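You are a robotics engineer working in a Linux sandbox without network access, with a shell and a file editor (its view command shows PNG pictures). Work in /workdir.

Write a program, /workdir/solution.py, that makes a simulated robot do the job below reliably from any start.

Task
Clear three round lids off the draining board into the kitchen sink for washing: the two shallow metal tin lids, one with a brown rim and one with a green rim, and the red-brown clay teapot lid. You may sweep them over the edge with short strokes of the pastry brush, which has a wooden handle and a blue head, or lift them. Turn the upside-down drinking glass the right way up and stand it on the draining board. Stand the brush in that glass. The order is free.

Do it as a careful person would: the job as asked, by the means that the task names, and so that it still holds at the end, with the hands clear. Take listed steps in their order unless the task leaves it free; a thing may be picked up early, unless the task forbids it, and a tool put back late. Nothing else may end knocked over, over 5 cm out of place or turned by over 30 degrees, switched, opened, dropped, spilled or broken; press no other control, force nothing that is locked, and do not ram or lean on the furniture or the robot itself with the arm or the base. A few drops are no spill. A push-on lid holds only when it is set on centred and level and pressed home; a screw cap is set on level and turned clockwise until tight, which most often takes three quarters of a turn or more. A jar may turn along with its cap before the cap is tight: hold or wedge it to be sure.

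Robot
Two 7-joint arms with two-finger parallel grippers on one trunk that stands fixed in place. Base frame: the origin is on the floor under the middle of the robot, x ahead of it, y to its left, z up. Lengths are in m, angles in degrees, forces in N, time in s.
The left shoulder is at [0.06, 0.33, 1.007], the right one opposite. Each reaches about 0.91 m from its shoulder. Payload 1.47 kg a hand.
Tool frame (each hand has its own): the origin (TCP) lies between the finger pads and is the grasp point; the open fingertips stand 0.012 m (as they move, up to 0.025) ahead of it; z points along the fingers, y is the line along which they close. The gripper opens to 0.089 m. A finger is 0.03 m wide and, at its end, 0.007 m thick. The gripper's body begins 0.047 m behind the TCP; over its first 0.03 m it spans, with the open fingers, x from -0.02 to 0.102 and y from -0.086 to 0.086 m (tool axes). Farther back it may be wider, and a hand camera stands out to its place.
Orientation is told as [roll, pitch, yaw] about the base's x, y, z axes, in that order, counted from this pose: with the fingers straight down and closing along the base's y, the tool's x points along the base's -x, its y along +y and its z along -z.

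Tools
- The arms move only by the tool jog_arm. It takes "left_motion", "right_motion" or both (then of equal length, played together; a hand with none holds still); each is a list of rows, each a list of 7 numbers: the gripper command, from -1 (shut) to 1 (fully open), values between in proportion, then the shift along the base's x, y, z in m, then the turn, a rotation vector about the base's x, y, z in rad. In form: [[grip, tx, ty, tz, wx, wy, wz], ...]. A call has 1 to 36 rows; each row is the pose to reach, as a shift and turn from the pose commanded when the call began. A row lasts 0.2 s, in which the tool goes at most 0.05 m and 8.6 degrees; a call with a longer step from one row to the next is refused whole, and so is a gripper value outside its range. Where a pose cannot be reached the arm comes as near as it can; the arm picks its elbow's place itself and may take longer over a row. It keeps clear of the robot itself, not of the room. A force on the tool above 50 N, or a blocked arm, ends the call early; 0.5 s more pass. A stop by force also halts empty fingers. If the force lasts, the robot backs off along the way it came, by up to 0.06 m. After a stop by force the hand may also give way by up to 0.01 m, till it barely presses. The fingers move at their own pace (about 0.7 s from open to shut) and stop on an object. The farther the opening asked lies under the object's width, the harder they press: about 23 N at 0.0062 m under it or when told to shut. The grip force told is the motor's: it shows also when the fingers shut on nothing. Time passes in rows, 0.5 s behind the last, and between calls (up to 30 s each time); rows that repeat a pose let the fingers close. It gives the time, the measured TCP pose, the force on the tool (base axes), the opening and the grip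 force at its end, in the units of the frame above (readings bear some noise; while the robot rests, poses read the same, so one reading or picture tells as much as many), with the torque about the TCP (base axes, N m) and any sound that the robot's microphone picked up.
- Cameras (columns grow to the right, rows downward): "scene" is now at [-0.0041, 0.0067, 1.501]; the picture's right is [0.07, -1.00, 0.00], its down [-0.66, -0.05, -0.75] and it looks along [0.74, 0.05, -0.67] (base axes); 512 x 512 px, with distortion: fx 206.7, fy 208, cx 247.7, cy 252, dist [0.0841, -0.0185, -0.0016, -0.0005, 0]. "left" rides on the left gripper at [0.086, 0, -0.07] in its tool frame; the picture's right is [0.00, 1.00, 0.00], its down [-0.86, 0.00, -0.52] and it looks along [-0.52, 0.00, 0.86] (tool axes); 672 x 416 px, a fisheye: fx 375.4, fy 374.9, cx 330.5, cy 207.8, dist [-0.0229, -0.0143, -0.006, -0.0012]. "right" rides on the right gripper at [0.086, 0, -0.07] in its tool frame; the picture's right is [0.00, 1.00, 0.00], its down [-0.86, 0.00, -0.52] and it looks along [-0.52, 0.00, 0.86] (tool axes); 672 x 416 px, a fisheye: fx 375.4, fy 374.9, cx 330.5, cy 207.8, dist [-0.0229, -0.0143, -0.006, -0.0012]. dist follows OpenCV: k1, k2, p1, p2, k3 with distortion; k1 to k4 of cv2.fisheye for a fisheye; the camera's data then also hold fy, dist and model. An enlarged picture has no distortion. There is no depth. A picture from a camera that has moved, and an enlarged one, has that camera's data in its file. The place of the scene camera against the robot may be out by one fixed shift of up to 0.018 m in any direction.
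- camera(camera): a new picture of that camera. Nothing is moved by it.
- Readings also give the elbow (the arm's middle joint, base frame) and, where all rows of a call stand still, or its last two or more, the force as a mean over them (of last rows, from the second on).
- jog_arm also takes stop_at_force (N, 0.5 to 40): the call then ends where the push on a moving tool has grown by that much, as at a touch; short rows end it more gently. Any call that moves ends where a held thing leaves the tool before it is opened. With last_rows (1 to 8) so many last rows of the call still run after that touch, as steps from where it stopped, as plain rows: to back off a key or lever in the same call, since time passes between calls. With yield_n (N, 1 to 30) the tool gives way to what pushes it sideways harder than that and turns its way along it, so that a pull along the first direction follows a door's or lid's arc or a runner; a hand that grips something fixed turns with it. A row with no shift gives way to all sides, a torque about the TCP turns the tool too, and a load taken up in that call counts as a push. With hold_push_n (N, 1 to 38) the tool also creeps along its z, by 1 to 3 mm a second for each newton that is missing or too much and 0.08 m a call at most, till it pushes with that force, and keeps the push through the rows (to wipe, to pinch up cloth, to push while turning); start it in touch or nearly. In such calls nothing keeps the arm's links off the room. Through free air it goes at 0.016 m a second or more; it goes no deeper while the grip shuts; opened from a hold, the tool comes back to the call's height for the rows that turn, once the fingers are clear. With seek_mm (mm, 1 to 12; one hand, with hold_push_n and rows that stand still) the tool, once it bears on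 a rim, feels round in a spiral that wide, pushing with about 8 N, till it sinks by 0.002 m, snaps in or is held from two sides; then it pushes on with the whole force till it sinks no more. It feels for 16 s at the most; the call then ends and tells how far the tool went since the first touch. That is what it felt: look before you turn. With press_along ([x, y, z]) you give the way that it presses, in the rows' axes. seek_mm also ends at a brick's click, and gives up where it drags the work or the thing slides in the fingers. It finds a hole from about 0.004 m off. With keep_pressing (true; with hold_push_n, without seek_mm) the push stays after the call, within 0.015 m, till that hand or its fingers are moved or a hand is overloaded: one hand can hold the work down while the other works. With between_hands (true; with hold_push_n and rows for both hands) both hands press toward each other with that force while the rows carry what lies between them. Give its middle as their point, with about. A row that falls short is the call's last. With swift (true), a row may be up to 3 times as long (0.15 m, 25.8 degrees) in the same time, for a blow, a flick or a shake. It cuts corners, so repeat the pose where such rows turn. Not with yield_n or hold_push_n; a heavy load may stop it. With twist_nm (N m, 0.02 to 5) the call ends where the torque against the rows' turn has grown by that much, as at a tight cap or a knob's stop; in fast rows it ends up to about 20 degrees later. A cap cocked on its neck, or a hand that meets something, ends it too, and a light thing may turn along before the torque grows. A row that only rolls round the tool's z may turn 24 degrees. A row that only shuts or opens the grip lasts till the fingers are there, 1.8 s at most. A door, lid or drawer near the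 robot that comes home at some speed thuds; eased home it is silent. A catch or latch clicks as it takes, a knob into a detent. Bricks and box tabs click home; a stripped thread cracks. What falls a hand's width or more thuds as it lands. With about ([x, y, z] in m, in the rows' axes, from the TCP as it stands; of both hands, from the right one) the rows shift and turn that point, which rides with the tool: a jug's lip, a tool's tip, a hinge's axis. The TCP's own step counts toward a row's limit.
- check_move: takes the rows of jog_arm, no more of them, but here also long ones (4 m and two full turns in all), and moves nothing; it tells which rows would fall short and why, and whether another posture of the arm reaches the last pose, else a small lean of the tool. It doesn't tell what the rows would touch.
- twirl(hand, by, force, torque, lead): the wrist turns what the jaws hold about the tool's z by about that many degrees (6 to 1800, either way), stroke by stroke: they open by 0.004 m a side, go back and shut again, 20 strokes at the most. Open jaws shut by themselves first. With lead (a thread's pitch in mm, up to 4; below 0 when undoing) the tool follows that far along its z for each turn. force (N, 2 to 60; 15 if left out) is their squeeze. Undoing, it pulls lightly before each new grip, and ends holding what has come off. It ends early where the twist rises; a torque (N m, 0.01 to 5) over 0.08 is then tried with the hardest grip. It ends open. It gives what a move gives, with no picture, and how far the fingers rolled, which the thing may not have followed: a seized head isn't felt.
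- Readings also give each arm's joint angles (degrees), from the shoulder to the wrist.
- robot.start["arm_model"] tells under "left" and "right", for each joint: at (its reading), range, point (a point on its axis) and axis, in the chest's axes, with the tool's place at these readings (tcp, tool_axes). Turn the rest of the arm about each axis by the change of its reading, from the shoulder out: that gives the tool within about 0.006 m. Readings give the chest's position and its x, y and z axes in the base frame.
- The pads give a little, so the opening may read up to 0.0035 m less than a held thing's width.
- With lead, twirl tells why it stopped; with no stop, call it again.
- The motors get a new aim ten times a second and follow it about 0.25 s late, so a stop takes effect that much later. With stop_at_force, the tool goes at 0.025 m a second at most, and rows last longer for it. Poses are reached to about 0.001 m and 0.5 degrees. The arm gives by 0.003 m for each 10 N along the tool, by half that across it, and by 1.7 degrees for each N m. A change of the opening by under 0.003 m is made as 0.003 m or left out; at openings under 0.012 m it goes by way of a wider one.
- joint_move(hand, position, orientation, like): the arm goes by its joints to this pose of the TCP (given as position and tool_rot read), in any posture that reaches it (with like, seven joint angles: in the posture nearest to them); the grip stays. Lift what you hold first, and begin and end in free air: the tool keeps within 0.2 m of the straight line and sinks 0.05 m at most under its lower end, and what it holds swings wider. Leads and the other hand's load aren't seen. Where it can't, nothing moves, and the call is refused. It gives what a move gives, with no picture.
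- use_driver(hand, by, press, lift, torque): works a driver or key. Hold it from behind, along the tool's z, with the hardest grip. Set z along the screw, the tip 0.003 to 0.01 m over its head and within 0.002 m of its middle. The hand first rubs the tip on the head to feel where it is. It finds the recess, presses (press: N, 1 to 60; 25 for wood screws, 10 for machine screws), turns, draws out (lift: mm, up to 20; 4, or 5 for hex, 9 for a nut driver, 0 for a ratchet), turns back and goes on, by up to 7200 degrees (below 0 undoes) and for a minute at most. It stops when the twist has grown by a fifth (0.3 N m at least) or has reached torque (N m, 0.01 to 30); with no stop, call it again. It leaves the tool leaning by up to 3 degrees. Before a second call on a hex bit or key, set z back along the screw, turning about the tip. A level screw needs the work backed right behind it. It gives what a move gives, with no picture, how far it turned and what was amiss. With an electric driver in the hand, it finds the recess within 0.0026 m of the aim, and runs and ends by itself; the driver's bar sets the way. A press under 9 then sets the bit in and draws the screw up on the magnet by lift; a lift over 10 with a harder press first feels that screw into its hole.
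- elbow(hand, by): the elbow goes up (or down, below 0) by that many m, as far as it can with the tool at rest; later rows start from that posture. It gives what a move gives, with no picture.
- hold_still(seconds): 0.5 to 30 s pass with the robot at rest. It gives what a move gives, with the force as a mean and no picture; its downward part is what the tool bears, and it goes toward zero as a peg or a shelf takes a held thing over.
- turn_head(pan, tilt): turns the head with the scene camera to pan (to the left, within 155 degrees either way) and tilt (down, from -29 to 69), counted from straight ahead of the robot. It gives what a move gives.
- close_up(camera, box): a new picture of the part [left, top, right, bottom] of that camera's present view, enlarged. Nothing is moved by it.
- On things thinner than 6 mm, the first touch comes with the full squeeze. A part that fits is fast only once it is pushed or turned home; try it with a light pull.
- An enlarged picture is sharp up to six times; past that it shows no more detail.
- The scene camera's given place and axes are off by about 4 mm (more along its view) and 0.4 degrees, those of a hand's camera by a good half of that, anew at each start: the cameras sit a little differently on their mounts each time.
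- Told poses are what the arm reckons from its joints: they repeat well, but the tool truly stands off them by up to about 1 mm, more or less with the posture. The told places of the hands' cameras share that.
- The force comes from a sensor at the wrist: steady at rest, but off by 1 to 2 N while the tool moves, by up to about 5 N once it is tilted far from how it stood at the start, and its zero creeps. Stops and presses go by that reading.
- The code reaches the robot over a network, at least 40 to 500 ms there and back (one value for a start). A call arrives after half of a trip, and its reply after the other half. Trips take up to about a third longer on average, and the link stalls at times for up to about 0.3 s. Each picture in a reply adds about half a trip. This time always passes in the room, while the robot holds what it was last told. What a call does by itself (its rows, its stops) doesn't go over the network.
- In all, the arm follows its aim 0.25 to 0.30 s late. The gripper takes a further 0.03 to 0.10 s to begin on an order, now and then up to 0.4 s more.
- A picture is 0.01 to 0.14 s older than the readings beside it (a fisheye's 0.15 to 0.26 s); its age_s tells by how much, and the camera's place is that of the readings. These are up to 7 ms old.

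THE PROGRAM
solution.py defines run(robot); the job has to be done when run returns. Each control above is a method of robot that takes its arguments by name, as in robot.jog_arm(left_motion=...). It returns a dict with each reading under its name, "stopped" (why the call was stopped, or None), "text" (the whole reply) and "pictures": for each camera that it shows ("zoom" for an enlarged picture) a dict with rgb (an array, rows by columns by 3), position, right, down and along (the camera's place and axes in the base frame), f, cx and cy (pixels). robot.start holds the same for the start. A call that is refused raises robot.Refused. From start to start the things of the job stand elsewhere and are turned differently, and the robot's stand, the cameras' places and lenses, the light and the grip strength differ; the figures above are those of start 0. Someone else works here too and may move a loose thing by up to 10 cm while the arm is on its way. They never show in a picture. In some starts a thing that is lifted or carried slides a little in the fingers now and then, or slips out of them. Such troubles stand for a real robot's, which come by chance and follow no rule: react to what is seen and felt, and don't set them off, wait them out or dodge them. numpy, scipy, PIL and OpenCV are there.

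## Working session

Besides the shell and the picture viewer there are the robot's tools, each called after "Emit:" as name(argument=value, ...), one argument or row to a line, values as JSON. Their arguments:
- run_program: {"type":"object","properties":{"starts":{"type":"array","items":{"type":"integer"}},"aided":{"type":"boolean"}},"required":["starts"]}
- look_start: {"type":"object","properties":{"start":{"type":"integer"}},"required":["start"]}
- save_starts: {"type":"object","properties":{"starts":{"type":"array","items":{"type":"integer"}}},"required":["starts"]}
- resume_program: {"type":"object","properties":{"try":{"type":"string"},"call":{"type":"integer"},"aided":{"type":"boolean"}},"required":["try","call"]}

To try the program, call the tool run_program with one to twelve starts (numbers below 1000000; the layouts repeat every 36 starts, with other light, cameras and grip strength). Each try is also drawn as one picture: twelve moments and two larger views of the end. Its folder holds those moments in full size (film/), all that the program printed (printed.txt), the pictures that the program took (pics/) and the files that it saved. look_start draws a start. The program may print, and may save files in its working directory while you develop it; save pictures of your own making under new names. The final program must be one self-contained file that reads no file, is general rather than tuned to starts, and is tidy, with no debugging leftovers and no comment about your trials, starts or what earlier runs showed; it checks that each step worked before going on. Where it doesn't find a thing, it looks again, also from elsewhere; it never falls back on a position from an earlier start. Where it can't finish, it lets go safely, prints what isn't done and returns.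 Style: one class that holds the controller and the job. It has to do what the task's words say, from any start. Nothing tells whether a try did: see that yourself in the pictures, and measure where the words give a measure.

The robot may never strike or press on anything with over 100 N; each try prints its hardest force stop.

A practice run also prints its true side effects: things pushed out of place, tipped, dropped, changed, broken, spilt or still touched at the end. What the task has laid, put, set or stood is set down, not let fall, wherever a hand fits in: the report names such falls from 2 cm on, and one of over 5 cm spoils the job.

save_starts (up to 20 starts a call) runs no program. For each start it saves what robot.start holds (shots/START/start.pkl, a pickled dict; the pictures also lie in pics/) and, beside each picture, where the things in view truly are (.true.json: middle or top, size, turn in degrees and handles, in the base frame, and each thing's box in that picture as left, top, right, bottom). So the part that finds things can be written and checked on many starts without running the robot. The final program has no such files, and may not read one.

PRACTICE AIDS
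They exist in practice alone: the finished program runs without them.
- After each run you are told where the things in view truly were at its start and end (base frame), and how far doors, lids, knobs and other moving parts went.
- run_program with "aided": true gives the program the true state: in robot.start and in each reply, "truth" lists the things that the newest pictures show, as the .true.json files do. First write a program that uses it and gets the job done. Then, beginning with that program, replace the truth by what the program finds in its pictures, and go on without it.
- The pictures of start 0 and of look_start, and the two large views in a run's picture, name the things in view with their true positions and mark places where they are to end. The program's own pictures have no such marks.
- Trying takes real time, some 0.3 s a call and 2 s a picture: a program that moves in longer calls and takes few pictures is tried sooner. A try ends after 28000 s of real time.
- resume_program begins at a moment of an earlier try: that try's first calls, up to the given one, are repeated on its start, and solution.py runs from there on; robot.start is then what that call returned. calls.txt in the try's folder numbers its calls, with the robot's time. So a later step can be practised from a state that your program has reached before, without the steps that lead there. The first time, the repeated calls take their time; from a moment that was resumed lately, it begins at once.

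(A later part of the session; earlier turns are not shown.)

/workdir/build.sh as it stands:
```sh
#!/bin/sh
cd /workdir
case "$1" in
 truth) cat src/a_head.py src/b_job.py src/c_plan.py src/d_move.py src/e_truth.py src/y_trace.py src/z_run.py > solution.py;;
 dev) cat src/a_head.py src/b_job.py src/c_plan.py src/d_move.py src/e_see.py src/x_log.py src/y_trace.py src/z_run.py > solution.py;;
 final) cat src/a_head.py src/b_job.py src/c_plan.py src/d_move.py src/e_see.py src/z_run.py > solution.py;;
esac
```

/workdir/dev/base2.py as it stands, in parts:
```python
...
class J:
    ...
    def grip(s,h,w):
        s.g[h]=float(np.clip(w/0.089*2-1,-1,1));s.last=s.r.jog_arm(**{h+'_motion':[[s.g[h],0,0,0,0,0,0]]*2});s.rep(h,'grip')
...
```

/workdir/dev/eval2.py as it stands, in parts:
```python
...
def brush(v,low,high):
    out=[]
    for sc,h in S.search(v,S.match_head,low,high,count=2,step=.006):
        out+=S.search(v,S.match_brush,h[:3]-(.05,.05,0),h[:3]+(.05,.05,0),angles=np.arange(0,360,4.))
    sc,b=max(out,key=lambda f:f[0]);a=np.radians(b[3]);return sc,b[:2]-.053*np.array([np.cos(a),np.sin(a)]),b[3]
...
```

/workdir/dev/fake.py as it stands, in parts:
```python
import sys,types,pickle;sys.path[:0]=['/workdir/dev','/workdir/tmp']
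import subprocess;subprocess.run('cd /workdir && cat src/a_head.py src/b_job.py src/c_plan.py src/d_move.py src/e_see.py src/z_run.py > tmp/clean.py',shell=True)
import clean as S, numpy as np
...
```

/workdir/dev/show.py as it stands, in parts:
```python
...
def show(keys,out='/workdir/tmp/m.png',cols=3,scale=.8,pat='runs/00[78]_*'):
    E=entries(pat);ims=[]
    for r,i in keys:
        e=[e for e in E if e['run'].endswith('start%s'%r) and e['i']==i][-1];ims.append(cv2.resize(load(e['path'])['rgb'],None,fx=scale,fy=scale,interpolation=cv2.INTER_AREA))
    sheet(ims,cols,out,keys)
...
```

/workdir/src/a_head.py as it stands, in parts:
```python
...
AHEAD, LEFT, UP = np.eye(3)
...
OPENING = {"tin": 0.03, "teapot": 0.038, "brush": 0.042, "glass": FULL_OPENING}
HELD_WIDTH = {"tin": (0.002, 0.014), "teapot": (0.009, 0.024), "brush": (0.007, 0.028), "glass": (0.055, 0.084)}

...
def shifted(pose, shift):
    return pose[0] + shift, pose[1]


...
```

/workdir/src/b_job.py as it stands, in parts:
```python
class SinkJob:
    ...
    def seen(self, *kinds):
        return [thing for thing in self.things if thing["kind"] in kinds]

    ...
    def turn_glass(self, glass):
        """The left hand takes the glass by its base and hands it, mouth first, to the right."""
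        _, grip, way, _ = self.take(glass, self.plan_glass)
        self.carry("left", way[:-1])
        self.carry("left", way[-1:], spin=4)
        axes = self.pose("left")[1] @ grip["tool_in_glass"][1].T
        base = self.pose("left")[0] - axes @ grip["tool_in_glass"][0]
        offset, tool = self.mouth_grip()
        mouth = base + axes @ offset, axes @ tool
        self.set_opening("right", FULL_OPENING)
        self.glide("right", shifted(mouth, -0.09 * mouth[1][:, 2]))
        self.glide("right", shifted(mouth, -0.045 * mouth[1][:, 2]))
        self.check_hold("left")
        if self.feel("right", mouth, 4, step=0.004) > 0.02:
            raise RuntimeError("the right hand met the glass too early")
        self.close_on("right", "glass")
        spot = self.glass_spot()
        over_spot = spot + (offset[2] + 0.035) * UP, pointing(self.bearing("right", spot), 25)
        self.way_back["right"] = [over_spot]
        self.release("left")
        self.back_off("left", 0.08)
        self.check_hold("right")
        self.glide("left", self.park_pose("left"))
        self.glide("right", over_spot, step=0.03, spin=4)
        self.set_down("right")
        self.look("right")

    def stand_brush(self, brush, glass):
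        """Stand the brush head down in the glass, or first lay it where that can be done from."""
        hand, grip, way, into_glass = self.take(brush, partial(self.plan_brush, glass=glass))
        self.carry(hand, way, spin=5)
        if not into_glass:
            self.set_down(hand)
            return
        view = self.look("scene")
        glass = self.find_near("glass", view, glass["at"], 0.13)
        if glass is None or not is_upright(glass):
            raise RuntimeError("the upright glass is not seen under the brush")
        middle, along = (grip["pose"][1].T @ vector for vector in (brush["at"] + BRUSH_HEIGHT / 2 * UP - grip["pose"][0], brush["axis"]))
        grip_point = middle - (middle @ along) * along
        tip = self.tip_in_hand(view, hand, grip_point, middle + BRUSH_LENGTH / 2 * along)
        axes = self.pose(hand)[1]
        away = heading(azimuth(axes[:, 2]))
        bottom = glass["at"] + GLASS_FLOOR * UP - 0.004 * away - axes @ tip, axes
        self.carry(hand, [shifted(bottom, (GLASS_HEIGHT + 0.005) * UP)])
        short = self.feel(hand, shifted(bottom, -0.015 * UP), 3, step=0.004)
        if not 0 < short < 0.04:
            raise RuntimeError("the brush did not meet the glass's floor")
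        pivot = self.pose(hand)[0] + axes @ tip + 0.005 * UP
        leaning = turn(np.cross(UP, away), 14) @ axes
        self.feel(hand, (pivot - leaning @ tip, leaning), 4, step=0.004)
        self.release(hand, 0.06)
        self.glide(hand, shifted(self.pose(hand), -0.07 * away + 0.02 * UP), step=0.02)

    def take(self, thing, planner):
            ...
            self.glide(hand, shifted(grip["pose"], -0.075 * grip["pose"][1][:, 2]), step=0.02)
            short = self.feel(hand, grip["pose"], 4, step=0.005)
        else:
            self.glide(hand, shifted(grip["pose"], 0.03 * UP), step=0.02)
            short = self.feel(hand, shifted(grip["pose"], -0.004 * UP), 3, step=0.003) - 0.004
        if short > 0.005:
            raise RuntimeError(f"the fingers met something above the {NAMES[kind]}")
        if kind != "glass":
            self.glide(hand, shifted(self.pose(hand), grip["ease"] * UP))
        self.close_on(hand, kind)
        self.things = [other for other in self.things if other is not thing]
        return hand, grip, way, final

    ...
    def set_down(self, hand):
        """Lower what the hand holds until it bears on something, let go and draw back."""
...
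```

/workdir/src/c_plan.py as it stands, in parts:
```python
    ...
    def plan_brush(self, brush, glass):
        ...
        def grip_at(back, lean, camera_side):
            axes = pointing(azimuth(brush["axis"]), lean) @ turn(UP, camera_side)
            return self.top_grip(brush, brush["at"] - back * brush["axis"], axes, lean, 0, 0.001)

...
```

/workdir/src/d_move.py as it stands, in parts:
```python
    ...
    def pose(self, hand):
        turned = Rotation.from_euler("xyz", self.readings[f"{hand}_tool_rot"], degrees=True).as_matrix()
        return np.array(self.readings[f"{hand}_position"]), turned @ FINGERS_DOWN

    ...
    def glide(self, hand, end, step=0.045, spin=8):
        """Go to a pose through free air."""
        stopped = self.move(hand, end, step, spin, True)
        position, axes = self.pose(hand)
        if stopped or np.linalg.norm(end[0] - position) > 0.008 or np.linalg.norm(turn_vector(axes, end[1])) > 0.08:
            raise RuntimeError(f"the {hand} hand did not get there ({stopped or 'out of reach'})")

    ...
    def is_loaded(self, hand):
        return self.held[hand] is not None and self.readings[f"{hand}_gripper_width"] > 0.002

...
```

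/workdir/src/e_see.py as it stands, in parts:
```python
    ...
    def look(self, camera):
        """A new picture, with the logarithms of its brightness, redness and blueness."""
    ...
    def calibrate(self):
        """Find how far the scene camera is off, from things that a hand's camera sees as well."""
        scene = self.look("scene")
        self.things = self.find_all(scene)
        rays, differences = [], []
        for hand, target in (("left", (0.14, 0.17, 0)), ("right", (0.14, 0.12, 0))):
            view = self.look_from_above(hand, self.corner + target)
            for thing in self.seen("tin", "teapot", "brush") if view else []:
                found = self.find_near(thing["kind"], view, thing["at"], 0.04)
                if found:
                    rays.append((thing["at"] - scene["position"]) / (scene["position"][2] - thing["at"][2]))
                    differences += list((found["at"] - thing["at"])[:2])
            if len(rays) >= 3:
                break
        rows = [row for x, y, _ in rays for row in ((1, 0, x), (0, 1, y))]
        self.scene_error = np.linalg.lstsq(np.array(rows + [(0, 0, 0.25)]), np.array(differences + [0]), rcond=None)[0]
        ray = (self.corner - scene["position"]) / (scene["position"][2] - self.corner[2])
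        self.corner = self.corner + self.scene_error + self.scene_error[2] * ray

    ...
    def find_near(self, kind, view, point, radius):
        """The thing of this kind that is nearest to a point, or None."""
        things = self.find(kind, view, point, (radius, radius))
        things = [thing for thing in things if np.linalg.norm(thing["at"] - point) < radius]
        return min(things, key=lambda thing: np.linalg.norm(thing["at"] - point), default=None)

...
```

```bash
cd /workdir && awk '/plan_brush/{f=1} f' runs/011_start58/trace.txt | cut -c1-200 | head -90
```

```text
plan_brush brush [0.7892 0.31   0.852 ] left lean -15 final False napp 1 nway 3 0.1s
   201.8 l n2 [0.431, 0.4602, 1.1297] [-0.1, 9.8, 179.8] F[0.0, 0.3, -0.1] T[-0.02, -0.01, -0.03] w0.0423 q[-46, -25, 19, 115, 12, 80, -30]   
   205.6 l n15 [0.7826, 0.3097, 0.9433] [0.0, 15.0, -179.4] F[0.1, 0.0, -0.2] T[0.01, -0.01, -0.01] w0.0423 q[-16, 46, 30, 64, -25, 61, 14]   
   see 17 left brush [([0.787, 0.311, 0.852], [-1.0, -0.02, 0.0], 0.85)]
plan_brush brush [0.7867 0.3114 0.852 ] left lean -15 final False napp 1 nway 3 0.0s
   208.1 l n4 [0.8099, 0.3122, 0.909] [0.0, 15.0, -179.3] F[-0.1, -0.1, -0.1] T[0.03, -0.04, 0.0] w0.0423 q[-12, 55, 28, 53, -26, 62, 12]   
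   211.4 l n12 [0.811, 0.3116, 0.8792] [0.1, 14.9, -178.9] F[-0.4, 0.1, 0.7] T[0.02, -0.02, -0.02] w0.0423 q[-12, 56, 27, 56, -27, 58, 14] stopped in row 12 (left hand): TOUCH along as t  
   212.4 l n1 [0.8107, 0.3113, 0.8798] [0.1, 15.0, -178.9] F[0.1, 0.3, 0.0] T[-0.01, -0.01, -0.03] w0.0423 q[-12, 56, 27, 56, -27, 58, 14]   
   214.0 l n2 [0.8108, 0.3114, 0.88] [0.0, 15.0, -178.9] F[-0.3, 0.2, 0.1] T[0.0, 0.02, -0.02] w0.0168 q[-12, 56, 27, 56, -27, 58, 14]   
   215.3 l n3 [0.8111, 0.3119, 0.9285] [0.1, 15.0, -178.9] F[0.2, 0.3, -0.3] T[-0.01, 0.0, -0.03] w0.0168 q[-11, 54, 27, 50, -25, 65, 12]   
   217.7 l n8 [0.6781, 0.228, 0.9297] [0.0, 14.9, -179.9] F[0.0, 0.3, -0.3] T[-0.01, -0.03, -0.03] w0.0168 q[-17, 25, 32, 99, -22, 47, 24]   
   218.8 l n2 [0.6789, 0.228, 0.9043] [-0.1, 15.1, -179.9] F[0.2, 0.3, 0.5] T[-0.01, -0.02, -0.02] w0.0168 q[-18, 27, 32, 100, -25, 44, 26]   
   222.3 l n35 [0.6783, 0.228, 0.8816] [-0.2, 15.1, -180.0] F[0.4, 0.1, 0.6] T[0.01, 0.02, -0.02] w0.0168 q[-17, 29, 31, 102, -26, 41, 27] stopped in row 14 (left hand): TOUCH along as t  
   223.7 l n2 [0.6783, 0.228, 0.8816] [-0.2, 15.1, -180.0] F[0.0, 0.1, 0.2] T[0.0, -0.01, -0.02] w0.0416 q[-17, 29, 31, 102, -26, 41, 27]   
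   225.5 l n5 [0.6784, 0.2278, 0.9516] [-0.2, 15.1, -180.0] F[0.2, 0.2, -0.1] T[-0.02, 0.01, -0.02] w0.0416 q[-18, 24, 33, 97, -21, 50, 23]   
   226.7 l n2 [0.6777, 0.2269, 0.9902] [-0.1, 15.1, -180.0] F[0.2, 0.4, 0.0] T[-0.03, 0.0, -0.04] w0.0416 q[-18, 22, 34, 93, -19, 55, 22]   
   228.0 l n3 [0.6287, 0.2361, 1.0499] [-0.1, 15.2, -180.0] F[0.0, 0.4, 0.1] T[-0.02, -0.01, -0.03] w0.0416 q[-23, 9, 36, 99, -10, 59, 16]   
   see 18 scene teapot []
   see 18 scene tin []
   see 18 scene glass [([0.658, 0.035, 0.852], [0.0, 0.0, 1.0], 0.9)]
   see 18 scene brush [([0.658, 0.228, 0.852], [-1.0, -0.01, 0.0], 0.8)]
plan_brush brush [0.658  0.2277 0.852 ] left lean 0 final True napp 1 nway 5 0.0s
   234.5 l n14 [0.7134, 0.2274, 0.941] [-0.2, -0.1, -179.7] F[-0.3, 0.3, -0.3] T[-0.03, -0.04, -0.02] w0.0416 q[2, 42, 12, 61, -9, 77, 13]   
   see 19 left brush [([0.646, 0.229, 0.852], [-1.0, -0.01, 0.0], 0.7)]
plan_brush brush [0.6457 0.2287 0.852 ] left lean 0 final True napp 1 nway 5 0.0s
   236.4 l n1 [0.7006, 0.2298, 0.9411] [-0.1, 0.0, -179.6] F[0.3, 0.3, 0.0] T[-0.03, 0.05, 0.0] w0.0416 q[1, 38, 12, 68, -8, 75, 13]   
   see 20 left brush [([0.649, 0.229, 0.852], [-1.0, -0.01, 0.0], 0.74)]
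plan_brush brush [0.6489 0.2289 0.852 ] left lean 0 final True napp 1 nway 5 0.0s
   238.6 l n3 [0.7042, 0.2292, 0.9053] [-0.2, -0.1, -179.7] F[-0.2, -0.1, -0.2] T[0.01, -0.02, -0.01] w0.0416 q[1, 40, 12, 70, -8, 70, 14]   
   241.9 l n12 [0.7045, 0.2299, 0.875] [0.1, -0.1, -179.4] F[0.1, 0.6, 0.1] T[0.01, 0.02, -0.02] w0.0413 q[1, 42, 12, 73, -8, 66, 14] stopped in row 12 (left hand): TOUCH along as t  
   242.9 l n1 [0.7048, 0.2292, 0.8765] [0.2, -0.1, -179.4] F[0.2, 0.0, 0.0] T[0.01, 0.03, -0.01] w0.0416 q[1, 42, 12, 73, -8, 66, 14]   
   244.3 l n2 [0.7033, 0.2304, 0.8763] [0.1, -0.2, -179.7] F[-1.4, 2.3, 0.3] T[-0.2, -0.27, -0.43] w0.0297 q[1, 42, 12, 73, -8, 66, 14]   
   245.7 l n2 [0.7042, 0.2292, 0.8765] [0.3, 0.0, -179.2] F[0.2, 0.2, 0.2] T[-0.02, 0.03, -0.01] w0.0423 q[1, 42, 12, 73, -8, 66, 14]   
Starting again from a new look: the left hand missed the brush.
   247.5 l n5 [0.7039, 0.2284, 0.9895] [0.3, 0.0, -179.2] F[0.1, 0.5, -0.1] T[-0.08, 0.01, -0.01] w0.0423 q[2, 40, 12, 57, -7, 84, 13]   
   248.9 l n3 [0.6545, 0.237, 1.0505] [0.3, 0.1, -179.2] F[0.4, 0.5, 0.2] T[-0.05, 0.07, -0.02] w0.0423 q[0, 27, 12, 68, -5, 86, 13]   
   see 21 scene teapot []
   see 21 scene tin []
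   see 21 scene glass [([0.659, 0.035, 0.852], [0.0, 0.0, 1.0], 0.9)]
   see 21 scene brush [([0.658, 0.228, 0.852], [-1.0, -0.01, 0.0], 0.8)]
plan_brush brush [0.6577 0.2277 0.852 ] left lean 0 final True napp 1 nway 5 0.0s
   256.9 l n14 [0.7114, 0.2293, 0.9418] [0.4, 0.0, -179.6] F[0.4, 0.5, 0.2] T[-0.07, 0.06, -0.01] w0.0423 q[1, 42, 13, 63, -8, 77, 13]   
   see 22 left brush [([0.649, 0.23, 0.852], [-1.0, -0.02, 0.0], 0.71)]
plan_brush brush [0.6487 0.2299 0.852 ] left lean 0 final True napp 1 nway 5 0.0s
   259.0 l n3 [0.7043, 0.231, 0.9057] [-0.1, 0.0, -179.1] F[0.2, 0.3, 0.2] T[-0.04, 0.03, -0.01] w0.0423 q[1, 40, 13, 70, -9, 70, 14]   
   262.5 l n12 [0.7038, 0.2304, 0.8742] [-0.1, -0.1, -179.2] F[0.3, 0.4, 0.7] T[-0.06, 0.01, -0.03] w0.042 q[1, 42, 12, 73, -9, 66, 14] stopped in row 12 (left hand): TOUCH along as t  
   263.4 l n1 [0.7037, 0.2304, 0.8748] [-0.1, -0.1, -178.7] F[0.0, 0.2, 0.0] T[-0.01, 0.01, -0.01] w0.0423 q[1, 42, 12, 73, -9, 66, 15]   
   264.8 l n2 [0.7038, 0.2304, 0.8752] [-0.1, 0.0, -179.1] F[-0.8, 0.9, 1.1] T[0.05, 0.11, -0.26] w0.0311 q[1, 42, 12, 73, -9, 66, 14]   
   266.1 l n2 [0.7039, 0.2304, 0.8752] [-0.1, 0.0, -178.8] F[0.4, 0.3, 0.0] T[-0.03, 0.05, -0.01] w0.0416 q[1, 42, 12, 73, -9, 66, 15]   
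Starting again from a new look: the left hand missed the brush.
   267.8 l n5 [0.703, 0.2305, 0.9897] [-0.1, -0.1, -178.8] F[-0.1, 0.3, 0.1] T[-0.03, -0.02, -0.02] w0.0416 q[2, 40, 12, 58, -8, 83, 14]   
   269.4 l n3 [0.6537, 0.2379, 1.0503] [-0.1, 0.0, -178.8] F[0.3, -0.1, 0.0] T[0.02, 0.05, -0.02] w0.0416 q[0, 27, 13, 68, -6, 86, 13]   
   see 23 scene teapot []
   see 23 scene tin []
   see 23 scene glass [([0.659, 0.035, 0.852], [0.0, 0.0, 1.0], 0.9)]
   see 23 scene brush [([0.658, 0.228, 0.852], [-1.0, -0.01, 0.0], 0.8)]
plan_brush brush [0.6584 0.2279 0.852 ] left lean 0 final True napp 1 nway 5 0.0s
   276.1 l n14 [0.7143, 0.2276, 0.9412] [-0.2, 0.1, -179.5] F[-0.2, 0.5, 0.0] T[-0.06, -0.03, -0.03] w0.0416 q[2, 42, 12, 61, -8, 77, 13]   
   see 24 left brush [([0.649, 0.229, 0.852], [-1.0, -0.01, 0.0], 0.72)]
plan_brush brush [0.6489 0.2287 0.852 ] left lean 0 final True napp 1 nway 5 0.0s
   278.3 l n3 [0.7038, 0.2299, 0.9062] [0.3, -0.4, -179.5] F[0.4, 0.6, 0.2] T[-0.09, 0.06, -0.03] w0.0416 q[1, 40, 12, 70, -8, 71, 13]   
   281.6 l n12 [0.704, 0.2301, 0.8746] [-0.3, -0.1, -179.6] F[0.3, 1.0, 0.1] T[-0.03, 0.07, -0.02] w0.0416 q[2, 42, 11, 73, -8, 66, 14] stopped in row 12 (left hand): TOUCH along as t  
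   282.8 l n1 [0.7043, 0.2294, 0.8755] [-0.3, 0.0, -179.6] F[0.3, 1.2, 0.6] T[-0.04, 0.03, -0.02] w0.0416 q[2, 42, 11, 73, -8, 66, 14]   
   284.1 l n2 [0.704, 0.2304, 0.8757] [-0.3, -0.1, -179.8] F[0.7, 2.8, 0.1] T[-0.04, -0.03, -0.22] w0.0304 q[2, 42, 11, 73, -8, 66, 14]   
   285.5 l n2 [0.704, 0.2288, 0.876] [0.2, -0.1, -179.3] F[-0.2, -0.2, 0.4] T[0.01, -0.01, -0.01] w0.0423 q[1, 42, 11, 73, -8, 66, 14]   
Starting again from a new look: the left hand missed the brush.
   287.4 l n5 [0.7041, 0.2289, 0.989] [0.1, -0.1, -179.3] F[-0.1, 0.4, -0.6] T[-0.05, -0.01, -0.01] w0.0423 q[3, 40, 11, 57, -7, 84, 13]   
   288.7 l n3 [0.6548, 0.2367, 1.0504] [0.1, 0.0, -179.3] F[0.4, 0.3, 0.3] T[-0.03, 0.05, -0.02] w0.0423 q[1, 27, 12, 68, -5, 86, 12]   
   see 25 scene teapot []
   see 25 scene tin []
   see 25 scene glass [([0.658, 0.035, 0.852], [0.0, 0.0, 1.0], 0.9)]
   see 25 scene brush [([0.658, 0.228, 0.852], [-1.0, -0.01, 0.0], 0.8)]
plan_brush brush [0.6577 0.2279 0.852 ] left lean 0 final True napp 1 nway 5 0.0s
   295.3 l n14 [0.7136, 0.2276, 0.9414] [0.2, -0.1, -179.4] F[0.4, 0.1, 0.0] T[-0.01, 0.04, -0.01] w0.0423 q[3, 42, 11, 61, -7, 77, 13]   
   see 26 left brush [([0.649, 0.229, 0.852], [-1.0, -0.01, 0.0], 0.71)]
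plan_brush brush [0.649  0.2289 0.852 ] left lean 0 final True napp 1 nway 5 0.0s
   297.4 l n3 [0.7043, 0.23, 0.9061] [-0.3, -0.2, -179.5] F[-0.1, 0.4, 0.0] T[-0.03, -0.01, -0.01] w0.0423 q[0, 41, 13, 70, -9, 71, 14]   
   300.9 l n12 [0.7039, 0.2306, 0.874] [0.1, 0.3, -179.4] F[-0.1, 1.4, 0.9] T[0.02, 0.01, -0.04] w0.042 q[0, 41, 13, 74, -9, 65, 14] stopped in row 12 (left hand): TOUCH along as t  
   302.6 l n1 [0.7038, 0.2292, 0.8759] [0.4, 0.3, -179.6] F[-1.2, 0.5, 3.7] T[-0.13, 0.11, -0.06] w0.0423 q[0, 41, 13, 74, -9, 65, 14]   
   304.2 l n2 [0.7038, 0.2305, 0.8751] [0.0, 0.2, -179.7] F[-0.4, 3.0, 2.4] T[0.04, 0.0, -0.25] w0.0311 q[0, 41, 13, 74, -9, 66, 14]   
   307.1 l n2 [0.7037, 0.2303, 0.8763] [0.0, 0.2, -179.4] F[0.3, 0.1, 0.0] T[-0.01, 0.05, -0.01] w0.0416 q[0, 41, 13, 74, -9, 66, 14]   
Starting again from a new look: the left hand missed the brush.
   308.9 l n5 [0.7035, 0.2288, 0.9886] [0.0, 0.3, -179.4] F[0.1, 0.2, -0.1] T[-0.01, 0.01, -0.02] w0.0416 q[2, 39, 13, 58, -8, 83, 13]   
   310.2 l n3 [0.6544, 0.2368, 1.05] [0.0, 0.3, -179.4] F[0.3, 0.1, 0.2] T[-0.01, 0.05, -0.02] w0.0416 q[0, 27, 13, 68, -6, 85, 13]   
   see 27 scene teapot []
   see 27 scene tin []
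   see 27 scene glass [([0.659, 0.035, 0.852], [0.0, 0.0, 1.0], 0.9)]
   see 27 scene brush [([0.658, 0.228, 0.852], [-1.0, -0.01, 0.0], 0.8)]
plan_brush brush [0.6583 0.2279 0.852 ] left lean 0 final True napp 1 nway 5 0.0s
   316.9 l n14 [0.7142, 0.2285, 0.9415] [0.2, 0.2, -179.3] F[0.2, 0.2, 0.4] T[-0.02, 0.02, -0.01] w0.0416 q[2, 42, 12, 62, -8, 77, 13]   
```

View /workdir/runs/011_start58/film.png

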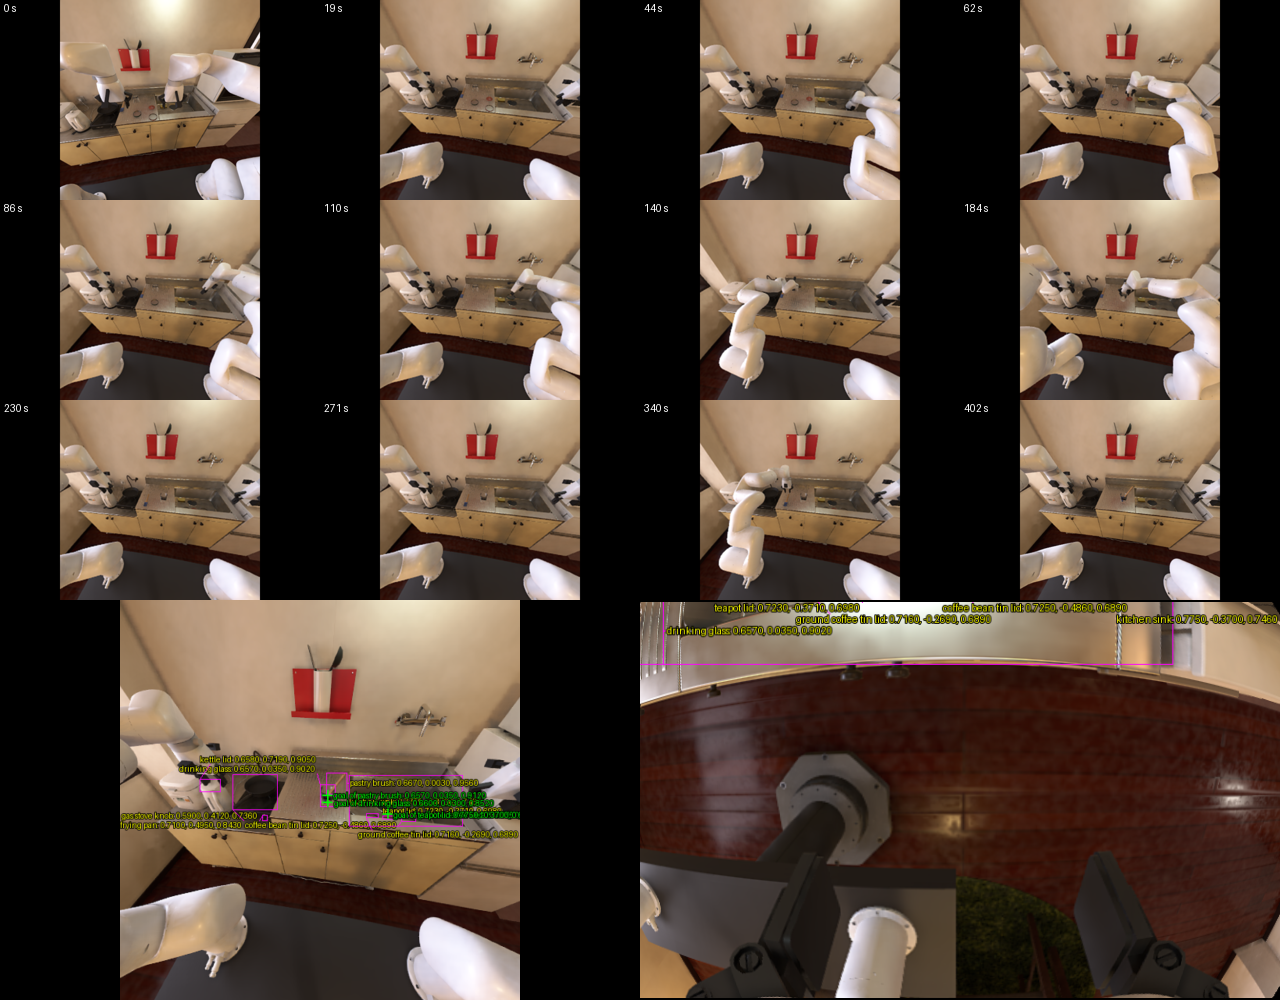

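```bash
cd /workdir && grep -n -B12 -A14 "Starting again" runs/011_start57/trace.txt | cut -c1-190; for s in 57 58 59; do echo == $s; grep calibrate runs/011_start$s/trace.txt;  grep -A12 -B2 tip_in_hand runs/011_start$s/trace.txt | cut -c1-190; done
```

```text
130-   see 18 scene glass [([0.66, 0.128, 0.852], [0.0, 0.0, 1.0], 0.91)]
131-   see 18 scene brush [([0.755, 0.38, 0.852], [0.87, 0.48, 0.0], 0.77)]
132-plan_brush brush [0.755  0.3797 0.852 ] left lean 0 final True napp 1 nway 5 0.1s
133-   211.9 l n2 [0.4299, 0.4599, 1.1299] [0.1, 9.7, -179.8] F[0.1, 0.3, -0.3] T[-0.06, 0.01, -0.02] w0.042 q[-14, -23, -6, 115, 1, 79, -20]   
134-   218.3 l n29 [0.7072, 0.3528, 0.9409] [0.0, 0.1, 29.0] F[0.1, -0.2, 0.0] T[0.01, 0.0, 0.0] w0.042 q[-4, 38, 3, 68, -2, 74, -152]   
135-   see 19 left brush [([0.749, 0.38, 0.852], [0.87, 0.48, 0.0], 0.85)]
136-plan_brush brush [0.7494 0.3795 0.852 ] left lean 0 final True napp 1 nway 5 0.1s
137-   220.0 l n3 [0.7012, 0.3531, 0.9057] [0.0, 0.1, 29.0] F[0.0, -0.3, 0.0] T[0.02, 0.0, 0.0] w0.042 q[-4, 37, 4, 74, -2, 68, -152]   
138-   223.1 l n12 [0.7012, 0.3529, 0.8761] [0.0, 0.1, 29.1] F[0.0, 0.0, 0.6] T[-0.02, 0.01, 0.0] w0.042 q[-5, 39, 4, 77, -2, 64, -152] stopped in row 12 (left hand): TOUCH along as t  
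139-   223.9 l n1 [0.7014, 0.3532, 0.8767] [0.0, 0.1, 29.1] F[-0.1, -0.1, -0.1] T[-0.01, -0.02, 0.01] w0.042 q[-5, 39, 4, 77, -2, 64, -152]   
140-   225.1 l n2 [0.7013, 0.3531, 0.878] [0.0, -0.3, 29.1] F[-1.4, -0.5, 1.9] T[0.14, -0.11, 0.08] w0.0175 q[-5, 38, 4, 78, -3, 64, -152]   
141-   226.4 l n3 [0.7007, 0.3528, 0.9247] [0.0, 0.2, 29.0] F[0.2, -0.2, -0.3] T[0.01, 0.02, 0.0] w0.0 q[-5, 37, 4, 72, -2, 71, -152] stopped in row 3 (left hand): the held thing left the to
142:Starting again from a new look: the left hand did not get there (stopped in row 3 (left hand): the held thing left the tool; the commanded pose is now the measured one).
143-   227.8 l n2 [0.7007, 0.3528, 0.9248] [0.0, 0.2, 29.0] F[0.2, -0.3, -0.2] T[0.03, 0.02, 0.0] w0.042 q[-5, 37, 4, 72, -2, 71, -152]   
144-   229.1 l n3 [0.7005, 0.3529, 0.9898] [0.0, 0.2, 29.0] F[0.3, 0.0, 0.0] T[-0.02, 0.05, 0.0] w0.0425 q[-5, 36, 5, 63, -3, 81, -152]   
145-   230.3 l n3 [0.651, 0.3514, 1.0499] [0.0, 0.1, 29.1] F[0.1, -0.2, -0.2] T[0.02, 0.01, 0.0] w0.042 q[-6, 24, 5, 72, -2, 84, -152]   
146-   see 20 scene teapot []
147-   see 20 scene tin []
148-   see 20 scene glass [([0.659, 0.128, 0.852], [0.0, 0.0, 1.0], 0.91)]
149-   see 20 scene brush [([0.753, 0.377, 0.852], [0.86, 0.52, 0.0], 0.77)]
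150-plan_brush brush [0.7526 0.3774 0.852 ] left lean 0 final True napp 1 nway 5 0.1s
151-   240.7 l n28 [0.7061, 0.3494, 0.9411] [0.1, -0.2, 30.9] F[-0.1, -0.1, 0.0] T[0.0, -0.01, 0.0] w0.042 q[-6, 38, 7, 69, -5, 74, -148]   
152-   see 21 left brush [([0.746, 0.376, 0.852], [0.86, 0.52, 0.0], 0.85)]
153-plan_brush brush [0.7465 0.3759 0.852 ] left lean 0 final True napp 1 nway 5 0.0s
154-   242.4 l n3 [0.6988, 0.3473, 0.9055] [-0.4, 0.1, 31.0] F[0.4, -0.1, 0.4] T[0.0, 0.06, 0.01] w0.042 q[-7, 37, 7, 76, -4, 68, -148]   
155-   245.5 l n12 [0.6997, 0.3476, 0.876] [0.1, -0.1, 30.9] F[-0.2, -0.3, 0.8] T[0.02, 0.01, 0.0] w0.042 q[-7, 38, 7, 78, -5, 64, -148] stopped in row 12 (left hand): TOUCH along as t  
156-   246.3 l n1 [0.6995, 0.3475, 0.8768] [0.1, -0.1, 31.0] F[0.0, 0.0, 0.0] T[-0.02, 0.0, 0.0] w0.0425 q[-7, 38, 7, 78, -5, 64, -148]   
== 57
   calibrate None () [ 0.0267  0.0048 -0.0047] [ 0.5198 -0.0001  0.852 ]
   261.4 l n2 [0.6444, 0.1464, 1.1346] [-122.1, 90.0, 8.2] F[1.9, -0.8, -1.6] T[-0.15, -0.01, -0.21] w0.0173 q[-27, 0, 32, 122, 118, 53, -132]   
   see 22 scene glass [([0.659, 0.127, 0.852], [0.0, 0.0, 1.0], 0.91)]
   tip_in_hand [-0.1569 -0.      0.0324] (array([-0.158 , -0.    ,  0.0183]),) [ 0.0267  0.0048 -0.0047] [ 0.5198 -0.0001  0.852 ]
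   262.3 l n1 [0.635, 0.1547, 1.127] [-123.0, 89.9, 7.2] F[1.8, -1.2, -1.8] T[-0.17, -0.03, -0.17] w0.0173 q[-28, -2, 31, 125, 118, 56, -132]   
   268.6 l n31 [0.6364, 0.1548, 1.0243] [40.2, 90.0, 170.3] F[2.2, -1.1, -1.0] T[-0.16, -0.09, -0.17] w0.0173 q[-26, 10, 29, 128, 122, 59, -148] stopped in row 28 (left hand): TOUCH along as
   271.2 l n10 [0.6604, 0.1249, 1.0324] [0.5, 76.1, 130.6] F[1.4, -0.4, -1.9] T[-0.18, 0.0, -0.18] w0.0173 q[-20, 10, 32, 118, 111, 39, -133]   
   272.6 l n2 [0.6611, 0.125, 1.0332] [-0.9, 75.8, 129.3] F[1.5, -0.3, -1.3] T[-0.17, 0.02, -0.21] w0.0595 q[-20, 10, 32, 118, 110, 38, -133]   
   274.4 l n6 [0.6153, 0.1793, 1.0523] [-0.9, 75.7, 129.4] F[1.6, -0.6, -1.3] T[-0.15, 0.02, -0.18] w0.0595 q[-25, -2, 27, 129, 106, 48, -127]   
   see 23 scene teapot []
   see 23 scene tin []
   see 23 scene glass [([0.659, 0.128, 0.852], [0.0, 0.0, 1.0], 0.91)]
Done: the lids are in the sink and the brush stands in the upright glass.
== 58
   calibrate None () [-0.0043  0.0051 -0.0035] [ 0.5195 -0.0982  0.852 ]
   382.0 l n2 [0.6519, 0.0584, 1.1352] [-146.1, 90.0, -36.0] F[0.9, 0.0, -0.1] T[0.1, -0.04, -0.18] w0.0171 q[-37, 20, 52, 107, 95, 54, -125]   
   see 34 scene glass [([0.659, 0.035, 0.852], [0.0, 0.0, 1.0], 0.9)]
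   tip_in_hand [-0.1551  0.      0.0188] (array([-0.158 ,  0.    ,  0.0183]),) [-0.0043  0.0051 -0.0035] [ 0.5195 -0.0982  0.852 ]
   383.4 l n1 [0.6505, 0.057, 1.1236] [-150.6, 90.0, -40.6] F[0.6, 0.0, -0.3] T[0.07, -0.06, -0.13] w0.0171 q[-36, 20, 52, 108, 96, 54, -127]   
   389.7 l n30 [0.6517, 0.0565, 1.0198] [-144.5, 90.0, -34.6] F[0.8, 0.0, 0.6] T[0.07, -0.09, -0.15] w0.0171 q[-34, 32, 49, 110, 97, 52, -141] stopped in row 28 (left hand): TOUCH along as t
   393.2 l n10 [0.6646, 0.0208, 1.024] [-1.7, 76.0, 108.5] F[0.7, 0.0, -0.3] T[0.06, -0.02, -0.14] w0.0171 q[-23, 28, 46, 104, 85, 38, -125]   
   394.7 l n2 [0.6646, 0.0208, 1.0241] [0.2, 75.9, 110.4] F[0.8, 0.0, 0.2] T[0.08, -0.02, -0.15] w0.0605 q[-23, 28, 46, 104, 85, 38, -124]   
   396.7 l n6 [0.6401, 0.0865, 1.0433] [0.2, 75.9, 110.4] F[0.8, 0.1, 0.4] T[0.09, 0.0, -0.15] w0.0605 q[-33, 18, 45, 112, 85, 49, -123]   
   398.6 l n2 [0.5951, 0.1055, 1.0513] [0.2, 75.9, 110.4] F[0.7, 0.1, -0.1] T[0.03, -0.04, -0.13] w0.0605 q[-39, 7, 45, 122, 90, 58, -124]   
   see 35 scene teapot []
   see 35 scene tin []
   see 35 scene glass [([0.658, 0.034, 0.852], [0.0, 0.0, 1.0], 0.88)]
Done: the lids are in the sink and the brush stands in the upright glass.
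== 59
   calibrate None () [-0.0153 -0.0014 -0.003 ] [ 0.5146 -0.0407  0.852 ]
   262.5 l n3 [0.6456, 0.1163, 1.1348] [80.5, 90.0, -169.6] F[0.0, 0.9, -0.7] T[0.01, -0.01, -0.02] w0.0171 q[-44, 16, 51, 110, 93, 62, -123]   
   see 22 scene glass [([0.654, 0.093, 0.852], [0.0, 0.0, 1.0], 0.91)]
   tip_in_hand [-0.153   0.      0.0164] (array([-0.158 ,  0.    ,  0.0183]),) [-0.0153 -0.0014 -0.003 ] [ 0.5146 -0.0407  0.852 ]
   263.4 l n1 [0.6471, 0.1116, 1.1229] [102.1, 90.0, -148.0] F[-0.2, 0.7, 0.0] T[0.08, 0.02, 0.02] w0.0171 q[-43, 18, 51, 110, 93, 61, -125]   
   269.8 l n31 [0.6474, 0.1121, 1.0183] [115.4, 90.0, -134.7] F[-0.1, 0.8, 0.6] T[0.01, -0.03, 0.0] w0.0171 q[-40, 30, 48, 113, 92, 58, -139] stopped in row 29 (left hand): TOUCH along as t 
   273.2 l n10 [0.6607, 0.0765, 1.0218] [-0.2, 75.9, 109.7] F[-0.3, 0.7, -0.2] T[0.01, -0.01, 0.04] w0.0171 q[-31, 26, 46, 107, 82, 45, -124]   
   274.6 l n2 [0.6607, 0.0764, 1.0219] [-0.3, 75.9, 109.6] F[-0.4, 0.6, 0.2] T[0.01, -0.01, 0.06] w0.06 q[-31, 26, 46, 107, 82, 45, -124]   
   276.4 l n6 [0.6356, 0.1423, 1.0419] [-0.4, 75.9, 109.5] F[-0.1, 0.6, 0.2] T[0.01, -0.02, 0.02] w0.06 q[-40, 17, 44, 114, 82, 56, -123]   
   277.5 l n2 [0.5889, 0.1581, 1.0497] [-0.4, 75.9, 109.6] F[-0.3, 0.8, 0.1] T[-0.02, -0.01, 0.03] w0.06 q[-46, 5, 44, 123, 86, 65, -124]   
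   see 23 scene teapot []
   see 23 scene tin []
   see 23 scene glass [([0.655, 0.094, 0.852], [0.0, 0.0, 1.0], 0.92)]
Done: the lids are in the sink and the brush stands in the upright glass.
```

```bash
cd /workdir && python3 - <<'E'
import re
def sub(path, a, b):
    s = open(path).read(); assert s.count(a) == 1, (path, a, s.count(a)); open(path, "w").write(s.replace(a, b))
sub("src/b_job.py", '''            self.glide(hand, shifted(self.pose(hand), grip["ease"] * UP))
''', '''            self.glide(hand, shifted(grip["pose"], (max(short, -0.001) + grip["ease"]) * UP))
''')
sub("src/c_plan.py", '''brush["at"] - back * brush["axis"], axes, lean, 0, 0.001)''', '''brush["at"] - back * brush["axis"], axes, lean, 0, 0.003)''')
sub("src/b_job.py", '''        self.set_down("right")
        self.look("right")
''', '''        self.set_down("right")
''')
sub("src/e_see.py", '''self.seen("tin", "teapot", "brush") if view''', '''self.seen("tin", "teapot") if view''')
sub("src/b_job.py", '''            raise RuntimeError("the brush did not meet the glass's floor")
''', '''            raise RuntimeError("the brush did not meet the glass's floor")
        if self.find_near("glass", self.look("scene"), glass["at"], 0.02) is None:
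            raise RuntimeError("the glass is no longer seen round the brush")
''')
E
grep -h -A2 "n12.*TOUCH" runs/011_start5[79]/trace.txt | cut -c1-150 | head -40; cat dev/data.py dev/show.py
```

```text
    25.5 r n12 [0.611, 0.0233, 0.8809] [0.1, 0.0, -143.7] F[0.4, 0.1, 0.7] T[-0.01, 0.05, 0.0] w0.03 q[17, 44, 25, 71, -18, 68, 6] stopped in row 12 (
    26.3 r n1 [0.6109, 0.0233, 0.8818] [0.1, 0.0, -143.7] F[-0.1, -0.2, 0.1] T[0.03, -0.01, 0.0] w0.03 q[17, 44, 25, 71, -18, 69, 6]   
    27.6 r n2 [0.611, 0.0233, 0.882] [0.1, 0.0, -143.7] F[0.1, -0.2, 0.3] T[-0.01, 0.03, 0.01] w0.0029 q[17, 44, 25, 71, -18, 69, 6]   
--
    59.6 r n12 [0.7091, 0.0283, 0.8922] [0.0, 19.8, -151.1] F[0.9, 0.2, 0.1] T[0.03, 0.1, 0.02] w0.0379 q[17, 46, 19, 70, -18, 46, 9] stopped in row 1
    60.4 r n1 [0.7092, 0.0283, 0.8954] [0.1, 19.9, -151.0] F[0.8, 0.0, -0.5] T[0.01, 0.09, 0.02] w0.0379 q[17, 46, 19, 70, -18, 46, 9]   
    61.8 r n2 [0.7091, 0.0284, 0.8952] [0.1, 19.8, -151.0] F[0.8, -0.1, -0.5] T[0.03, 0.09, 0.03] w0.0175 q[17, 46, 19, 70, -18, 46, 9]   
--
    91.0 l n12 [0.6578, 0.1694, 0.881] [-0.1, 0.2, 168.6] F[0.1, 0.0, 0.8] T[0.0, 0.03, 0.01] w0.03 q[4, 34, 15, 85, -10, 62, 9] stopped in row 12 (le
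    91.8 l n1 [0.6574, 0.1695, 0.8818] [0.1, -0.3, 168.6] F[-0.1, 0.2, -0.1] T[-0.03, -0.01, 0.0] w0.03 q[4, 34, 15, 84, -9, 63, 9]   
    93.2 l n2 [0.6575, 0.1695, 0.882] [0.1, -0.3, 168.6] F[0.0, 0.2, 0.3] T[-0.02, -0.02, 0.01] w0.0029 q[4, 34, 15, 85, -9, 63, 9]   
--
   119.3 r n12 [0.628, 0.0493, 0.8808] [0.0, -0.1, -173.4] F[0.2, -0.1, 1.1] T[-0.03, 0.03, -0.01] w0.0295 q[21, 52, 24, 57, -20, 74, 36] stopped in r
   120.1 r n1 [0.6278, 0.0495, 0.8818] [0.1, -0.1, -173.4] F[0.6, 0.2, 0.1] T[-0.03, 0.09, -0.01] w0.0295 q[21, 52, 24, 57, -20, 75, 36]   
   121.5 r n2 [0.6279, 0.0494, 0.8819] [0.1, -0.1, -173.4] F[0.3, 0.3, 0.1] T[-0.05, 0.02, -0.01] w0.0077 q[21, 52, 24, 57, -20, 75, 36]   
--
   223.1 l n12 [0.7012, 0.3529, 0.8761] [0.0, 0.1, 29.1] F[0.0, 0.0, 0.6] T[-0.02, 0.01, 0.0] w0.042 q[-5, 39, 4, 77, -2, 64, -152] stopped in row 12 
   223.9 l n1 [0.7014, 0.3532, 0.8767] [0.0, 0.1, 29.1] F[-0.1, -0.1, -0.1] T[-0.01, -0.02, 0.01] w0.042 q[-5, 39, 4, 77, -2, 64, -152]   
   225.1 l n2 [0.7013, 0.3531, 0.878] [0.0, -0.3, 29.1] F[-1.4, -0.5, 1.9] T[0.14, -0.11, 0.08] w0.0175 q[-5, 38, 4, 78, -3, 64, -152]   
--
   245.5 l n12 [0.6997, 0.3476, 0.876] [0.1, -0.1, 30.9] F[-0.2, -0.3, 0.8] T[0.02, 0.01, 0.0] w0.042 q[-7, 38, 7, 78, -5, 64, -148] stopped in row 12
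   246.3 l n1 [0.6995, 0.3475, 0.8768] [0.1, -0.1, 31.0] F[0.0, 0.0, 0.0] T[-0.02, 0.0, 0.0] w0.0425 q[-7, 38, 7, 78, -5, 64, -148]   
   247.5 l n2 [0.6995, 0.3474, 0.8773] [0.1, -0.2, 31.0] F[0.5, -0.3, 0.4] T[0.0, 0.04, 0.01] w0.0175 q[-7, 38, 7, 78, -5, 64, -148]   
--
    26.2 r n12 [0.6445, 0.0011, 0.8805] [-0.1, 0.1, -147.2] F[0.0, -0.1, 0.6] T[-0.01, 0.03, 0.01] w0.0304 q[16, 48, 22, 64, -17, 71, 5] stopped in ro
    27.0 r n1 [0.6446, 0.0013, 0.8816] [0.0, 0.1, -147.2] F[0.0, 0.0, 0.0] T[0.0, 0.0, 0.0] w0.0304 q[16, 48, 22, 64, -17, 71, 5]   
    28.4 r n2 [0.6446, 0.0012, 0.8816] [0.0, 0.1, -147.2] F[0.0, 0.1, -0.1] T[-0.01, 0.01, 0.0] w0.0061 q[16, 48, 22, 64, -17, 71, 5]   
--
    79.7 r n12 [0.6565, 0.0998, 0.8831] [0.1, 12.1, -141.2] F[-0.3, -0.2, 0.6] T[0.01, -0.01, 0.01] w0.03 q[24, 53, 22, 58, -19, 60, 5] stopped in row
    80.5 r n1 [0.6565, 0.0999, 0.8839] [0.1, 12.1, -141.2] F[-0.1, -0.2, -0.1] T[0.03, -0.02, 0.0] w0.03 q[24, 53, 22, 58, -19, 60, 5]   
    81.7 r n2 [0.6565, 0.1001, 0.8861] [-0.1, 12.2, -140.8] F[0.7, 0.0, 2.8] T[0.07, -0.05, 0.01] w0.0027 q[24, 53, 22, 58, -19, 60, 4]   
--
   114.4 l n12 [0.7468, 0.0908, 0.8904] [-0.1, 10.0, 160.5] F[-0.2, 0.3, 0.7] T[-0.02, 0.02, -0.01] w0.0384 q[12, 52, 14, 57, -13, 63, 5] stopped in r
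   115.2 l n1 [0.747, 0.0906, 0.8939] [-0.1, 10.0, 160.5] F[0.0, 0.2, -0.2] T[-0.03, -0.02, 0.0] w0.0384 q[12, 51, 14, 57, -13, 63, 5]   
   116.4 l n2 [0.747, 0.0906, 0.8938] [-0.1, 10.1, 160.5] F[0.2, 0.3, -0.4] T[-0.04, 0.0, 0.01] w0.0167 q[12, 51, 14, 57, -13, 63, 5]   
--
   142.6 r n12 [0.6136, 0.0478, 0.8888] [-0.1, 0.1, -145.7] F[0.0, 0.0, 0.7] T[-0.04, 0.0, 0.0] w0.038 q[21, 47, 24, 64, -18, 72, 8] stopped in row 12
   143.4 r n1 [0.6134, 0.0476, 0.892] [-0.1, 0.1, -145.7] F[0.1, 0.0, -0.3] T[0.0, 0.01, 0.0] w0.038 q[21, 47, 24, 64, -18, 72, 8]   
   144.8 r n2 [0.6133, 0.0478, 0.8918] [-0.1, 0.1, -145.7] F[0.0, 0.4, -0.1] T[-0.04, 0.02, 0.0] w0.0175 q[21, 47, 24, 64, -18, 72, 8]   
--
import json,glob,os,numpy as np
from PIL import Image
KIND={"coffee bean tin lid": "tin", "ground coffee tin lid": "tin", "teapot lid": "teapot", "pastry brush": "brush", "drinking glass": "glass"}
def load(path):
    c=json.load(open(path.replace('.png','.json')));c['rgb']=np.array(Image.open(path).convert('RGB'));return c
def entries(pattern='runs/00[78]_*'):
    out=[]
    for d in sorted(glob.glob('/workdir/'+pattern)):
        if not os.path.exists(d+'/log.json'): continue
        L=json.load(open(d+'/log.json'));P=[p for p in sorted(glob.glob(d+'/pics/*.png')) if not os.path.basename(p).startswith('000_')]
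        if len(L)!=len(P): print('mismatch',d,len(L),len(P));continue
        sink=[t for e in L for t in e['truth'] if t['name']=='kitchen sink']
        for i,(e,p) in enumerate(zip(L,P)):
            e.update(path=p,run=os.path.basename(d),i=i,edge=sink[0]['centre'][1]+.27 if sink else None);out.append(e)
    return out
def true(e,name):
    return next((t for t in e['truth'] if t['name']==name),None)
def sheet(ims,cols,out,labels=None):
    from PIL import ImageDraw
    W=max(m.shape[1] for m in ims);H=max(m.shape[0] for m in ims)
    o=Image.new('RGB',(W*cols,H*((len(ims)+cols-1)//cols)))
    for i,m in enumerate(ims):
        m=Image.fromarray(np.ascontiguousarray(m).astype(np.uint8)).convert('RGB')
        if labels: ImageDraw.Draw(m).text((2,2),str(labels[i]),fill=(255,255,0))
        o.paste(m,((i%cols)*W,(i//cols)*H))
    o.save(out)
import sys;sys.path.insert(0,'/workdir/dev')
from data import *;import cv2
def show(keys,out='/workdir/tmp/m.png',cols=3,scale=.8,pat='runs/00[78]_*'):
    E=entries(pat);ims=[]
    for r,i in keys:
        e=[e for e in E if e['run'].endswith('start%s'%r) and e['i']==i][-1];ims.append(cv2.resize(load(e['path'])['rgb'],None,fx=scale,fy=scale,interpolation=cv2.INTER_AREA))
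    sheet(ims,cols,out,keys)
if __name__=='__main__': show([(k.split(':')[0],int(k.split(':')[1])) for k in sys.argv[1:]])
```

```bash
cd /workdir && sed -i 's/"tin": (0.002, 0.014)/"tin": (0.001, 0.014)/' src/a_head.py && sed -i 's/_gripper_width"\] > 0.002/_gripper_width"] > 0.001/' src/d_move.py && ./build.sh dev && ls runs/011_start57/pics/*.png | head -12; python3 - <<'E'
s=open('/workdir/dev/data.py').read()
s=s.replace("        if len(L)!=len(P): print","        if os.path.basename(d)>='010': P=[p for p in P if not p.endswith('_scene.png')]\n        if len(L)!=len(P): print")
open('/workdir/dev/data.py','w').write(s)
E
python3 -c "
import sys;sys.path.insert(0,'dev')
from show import *
show([('23',1),('23',3),('59',1),('59',3)],cols=2,scale=1,pat='runs/01[01]_*')"
```

```text
runs/011_start57/pics/000_left.png
runs/011_start57/pics/000_right.png
runs/011_start57/pics/000_scene.png
runs/011_start57/pics/005_scene.png
runs/011_start57/pics/006_zoom.png
runs/011_start57/pics/007_zoom.png
runs/011_start57/pics/008_zoom.png
runs/011_start57/pics/010_left.png
runs/011_start57/pics/013_zoom.png
runs/011_start57/pics/017_right.png
runs/011_start57/pics/031_right.png
runs/011_start57/pics/036_zoom.png
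```

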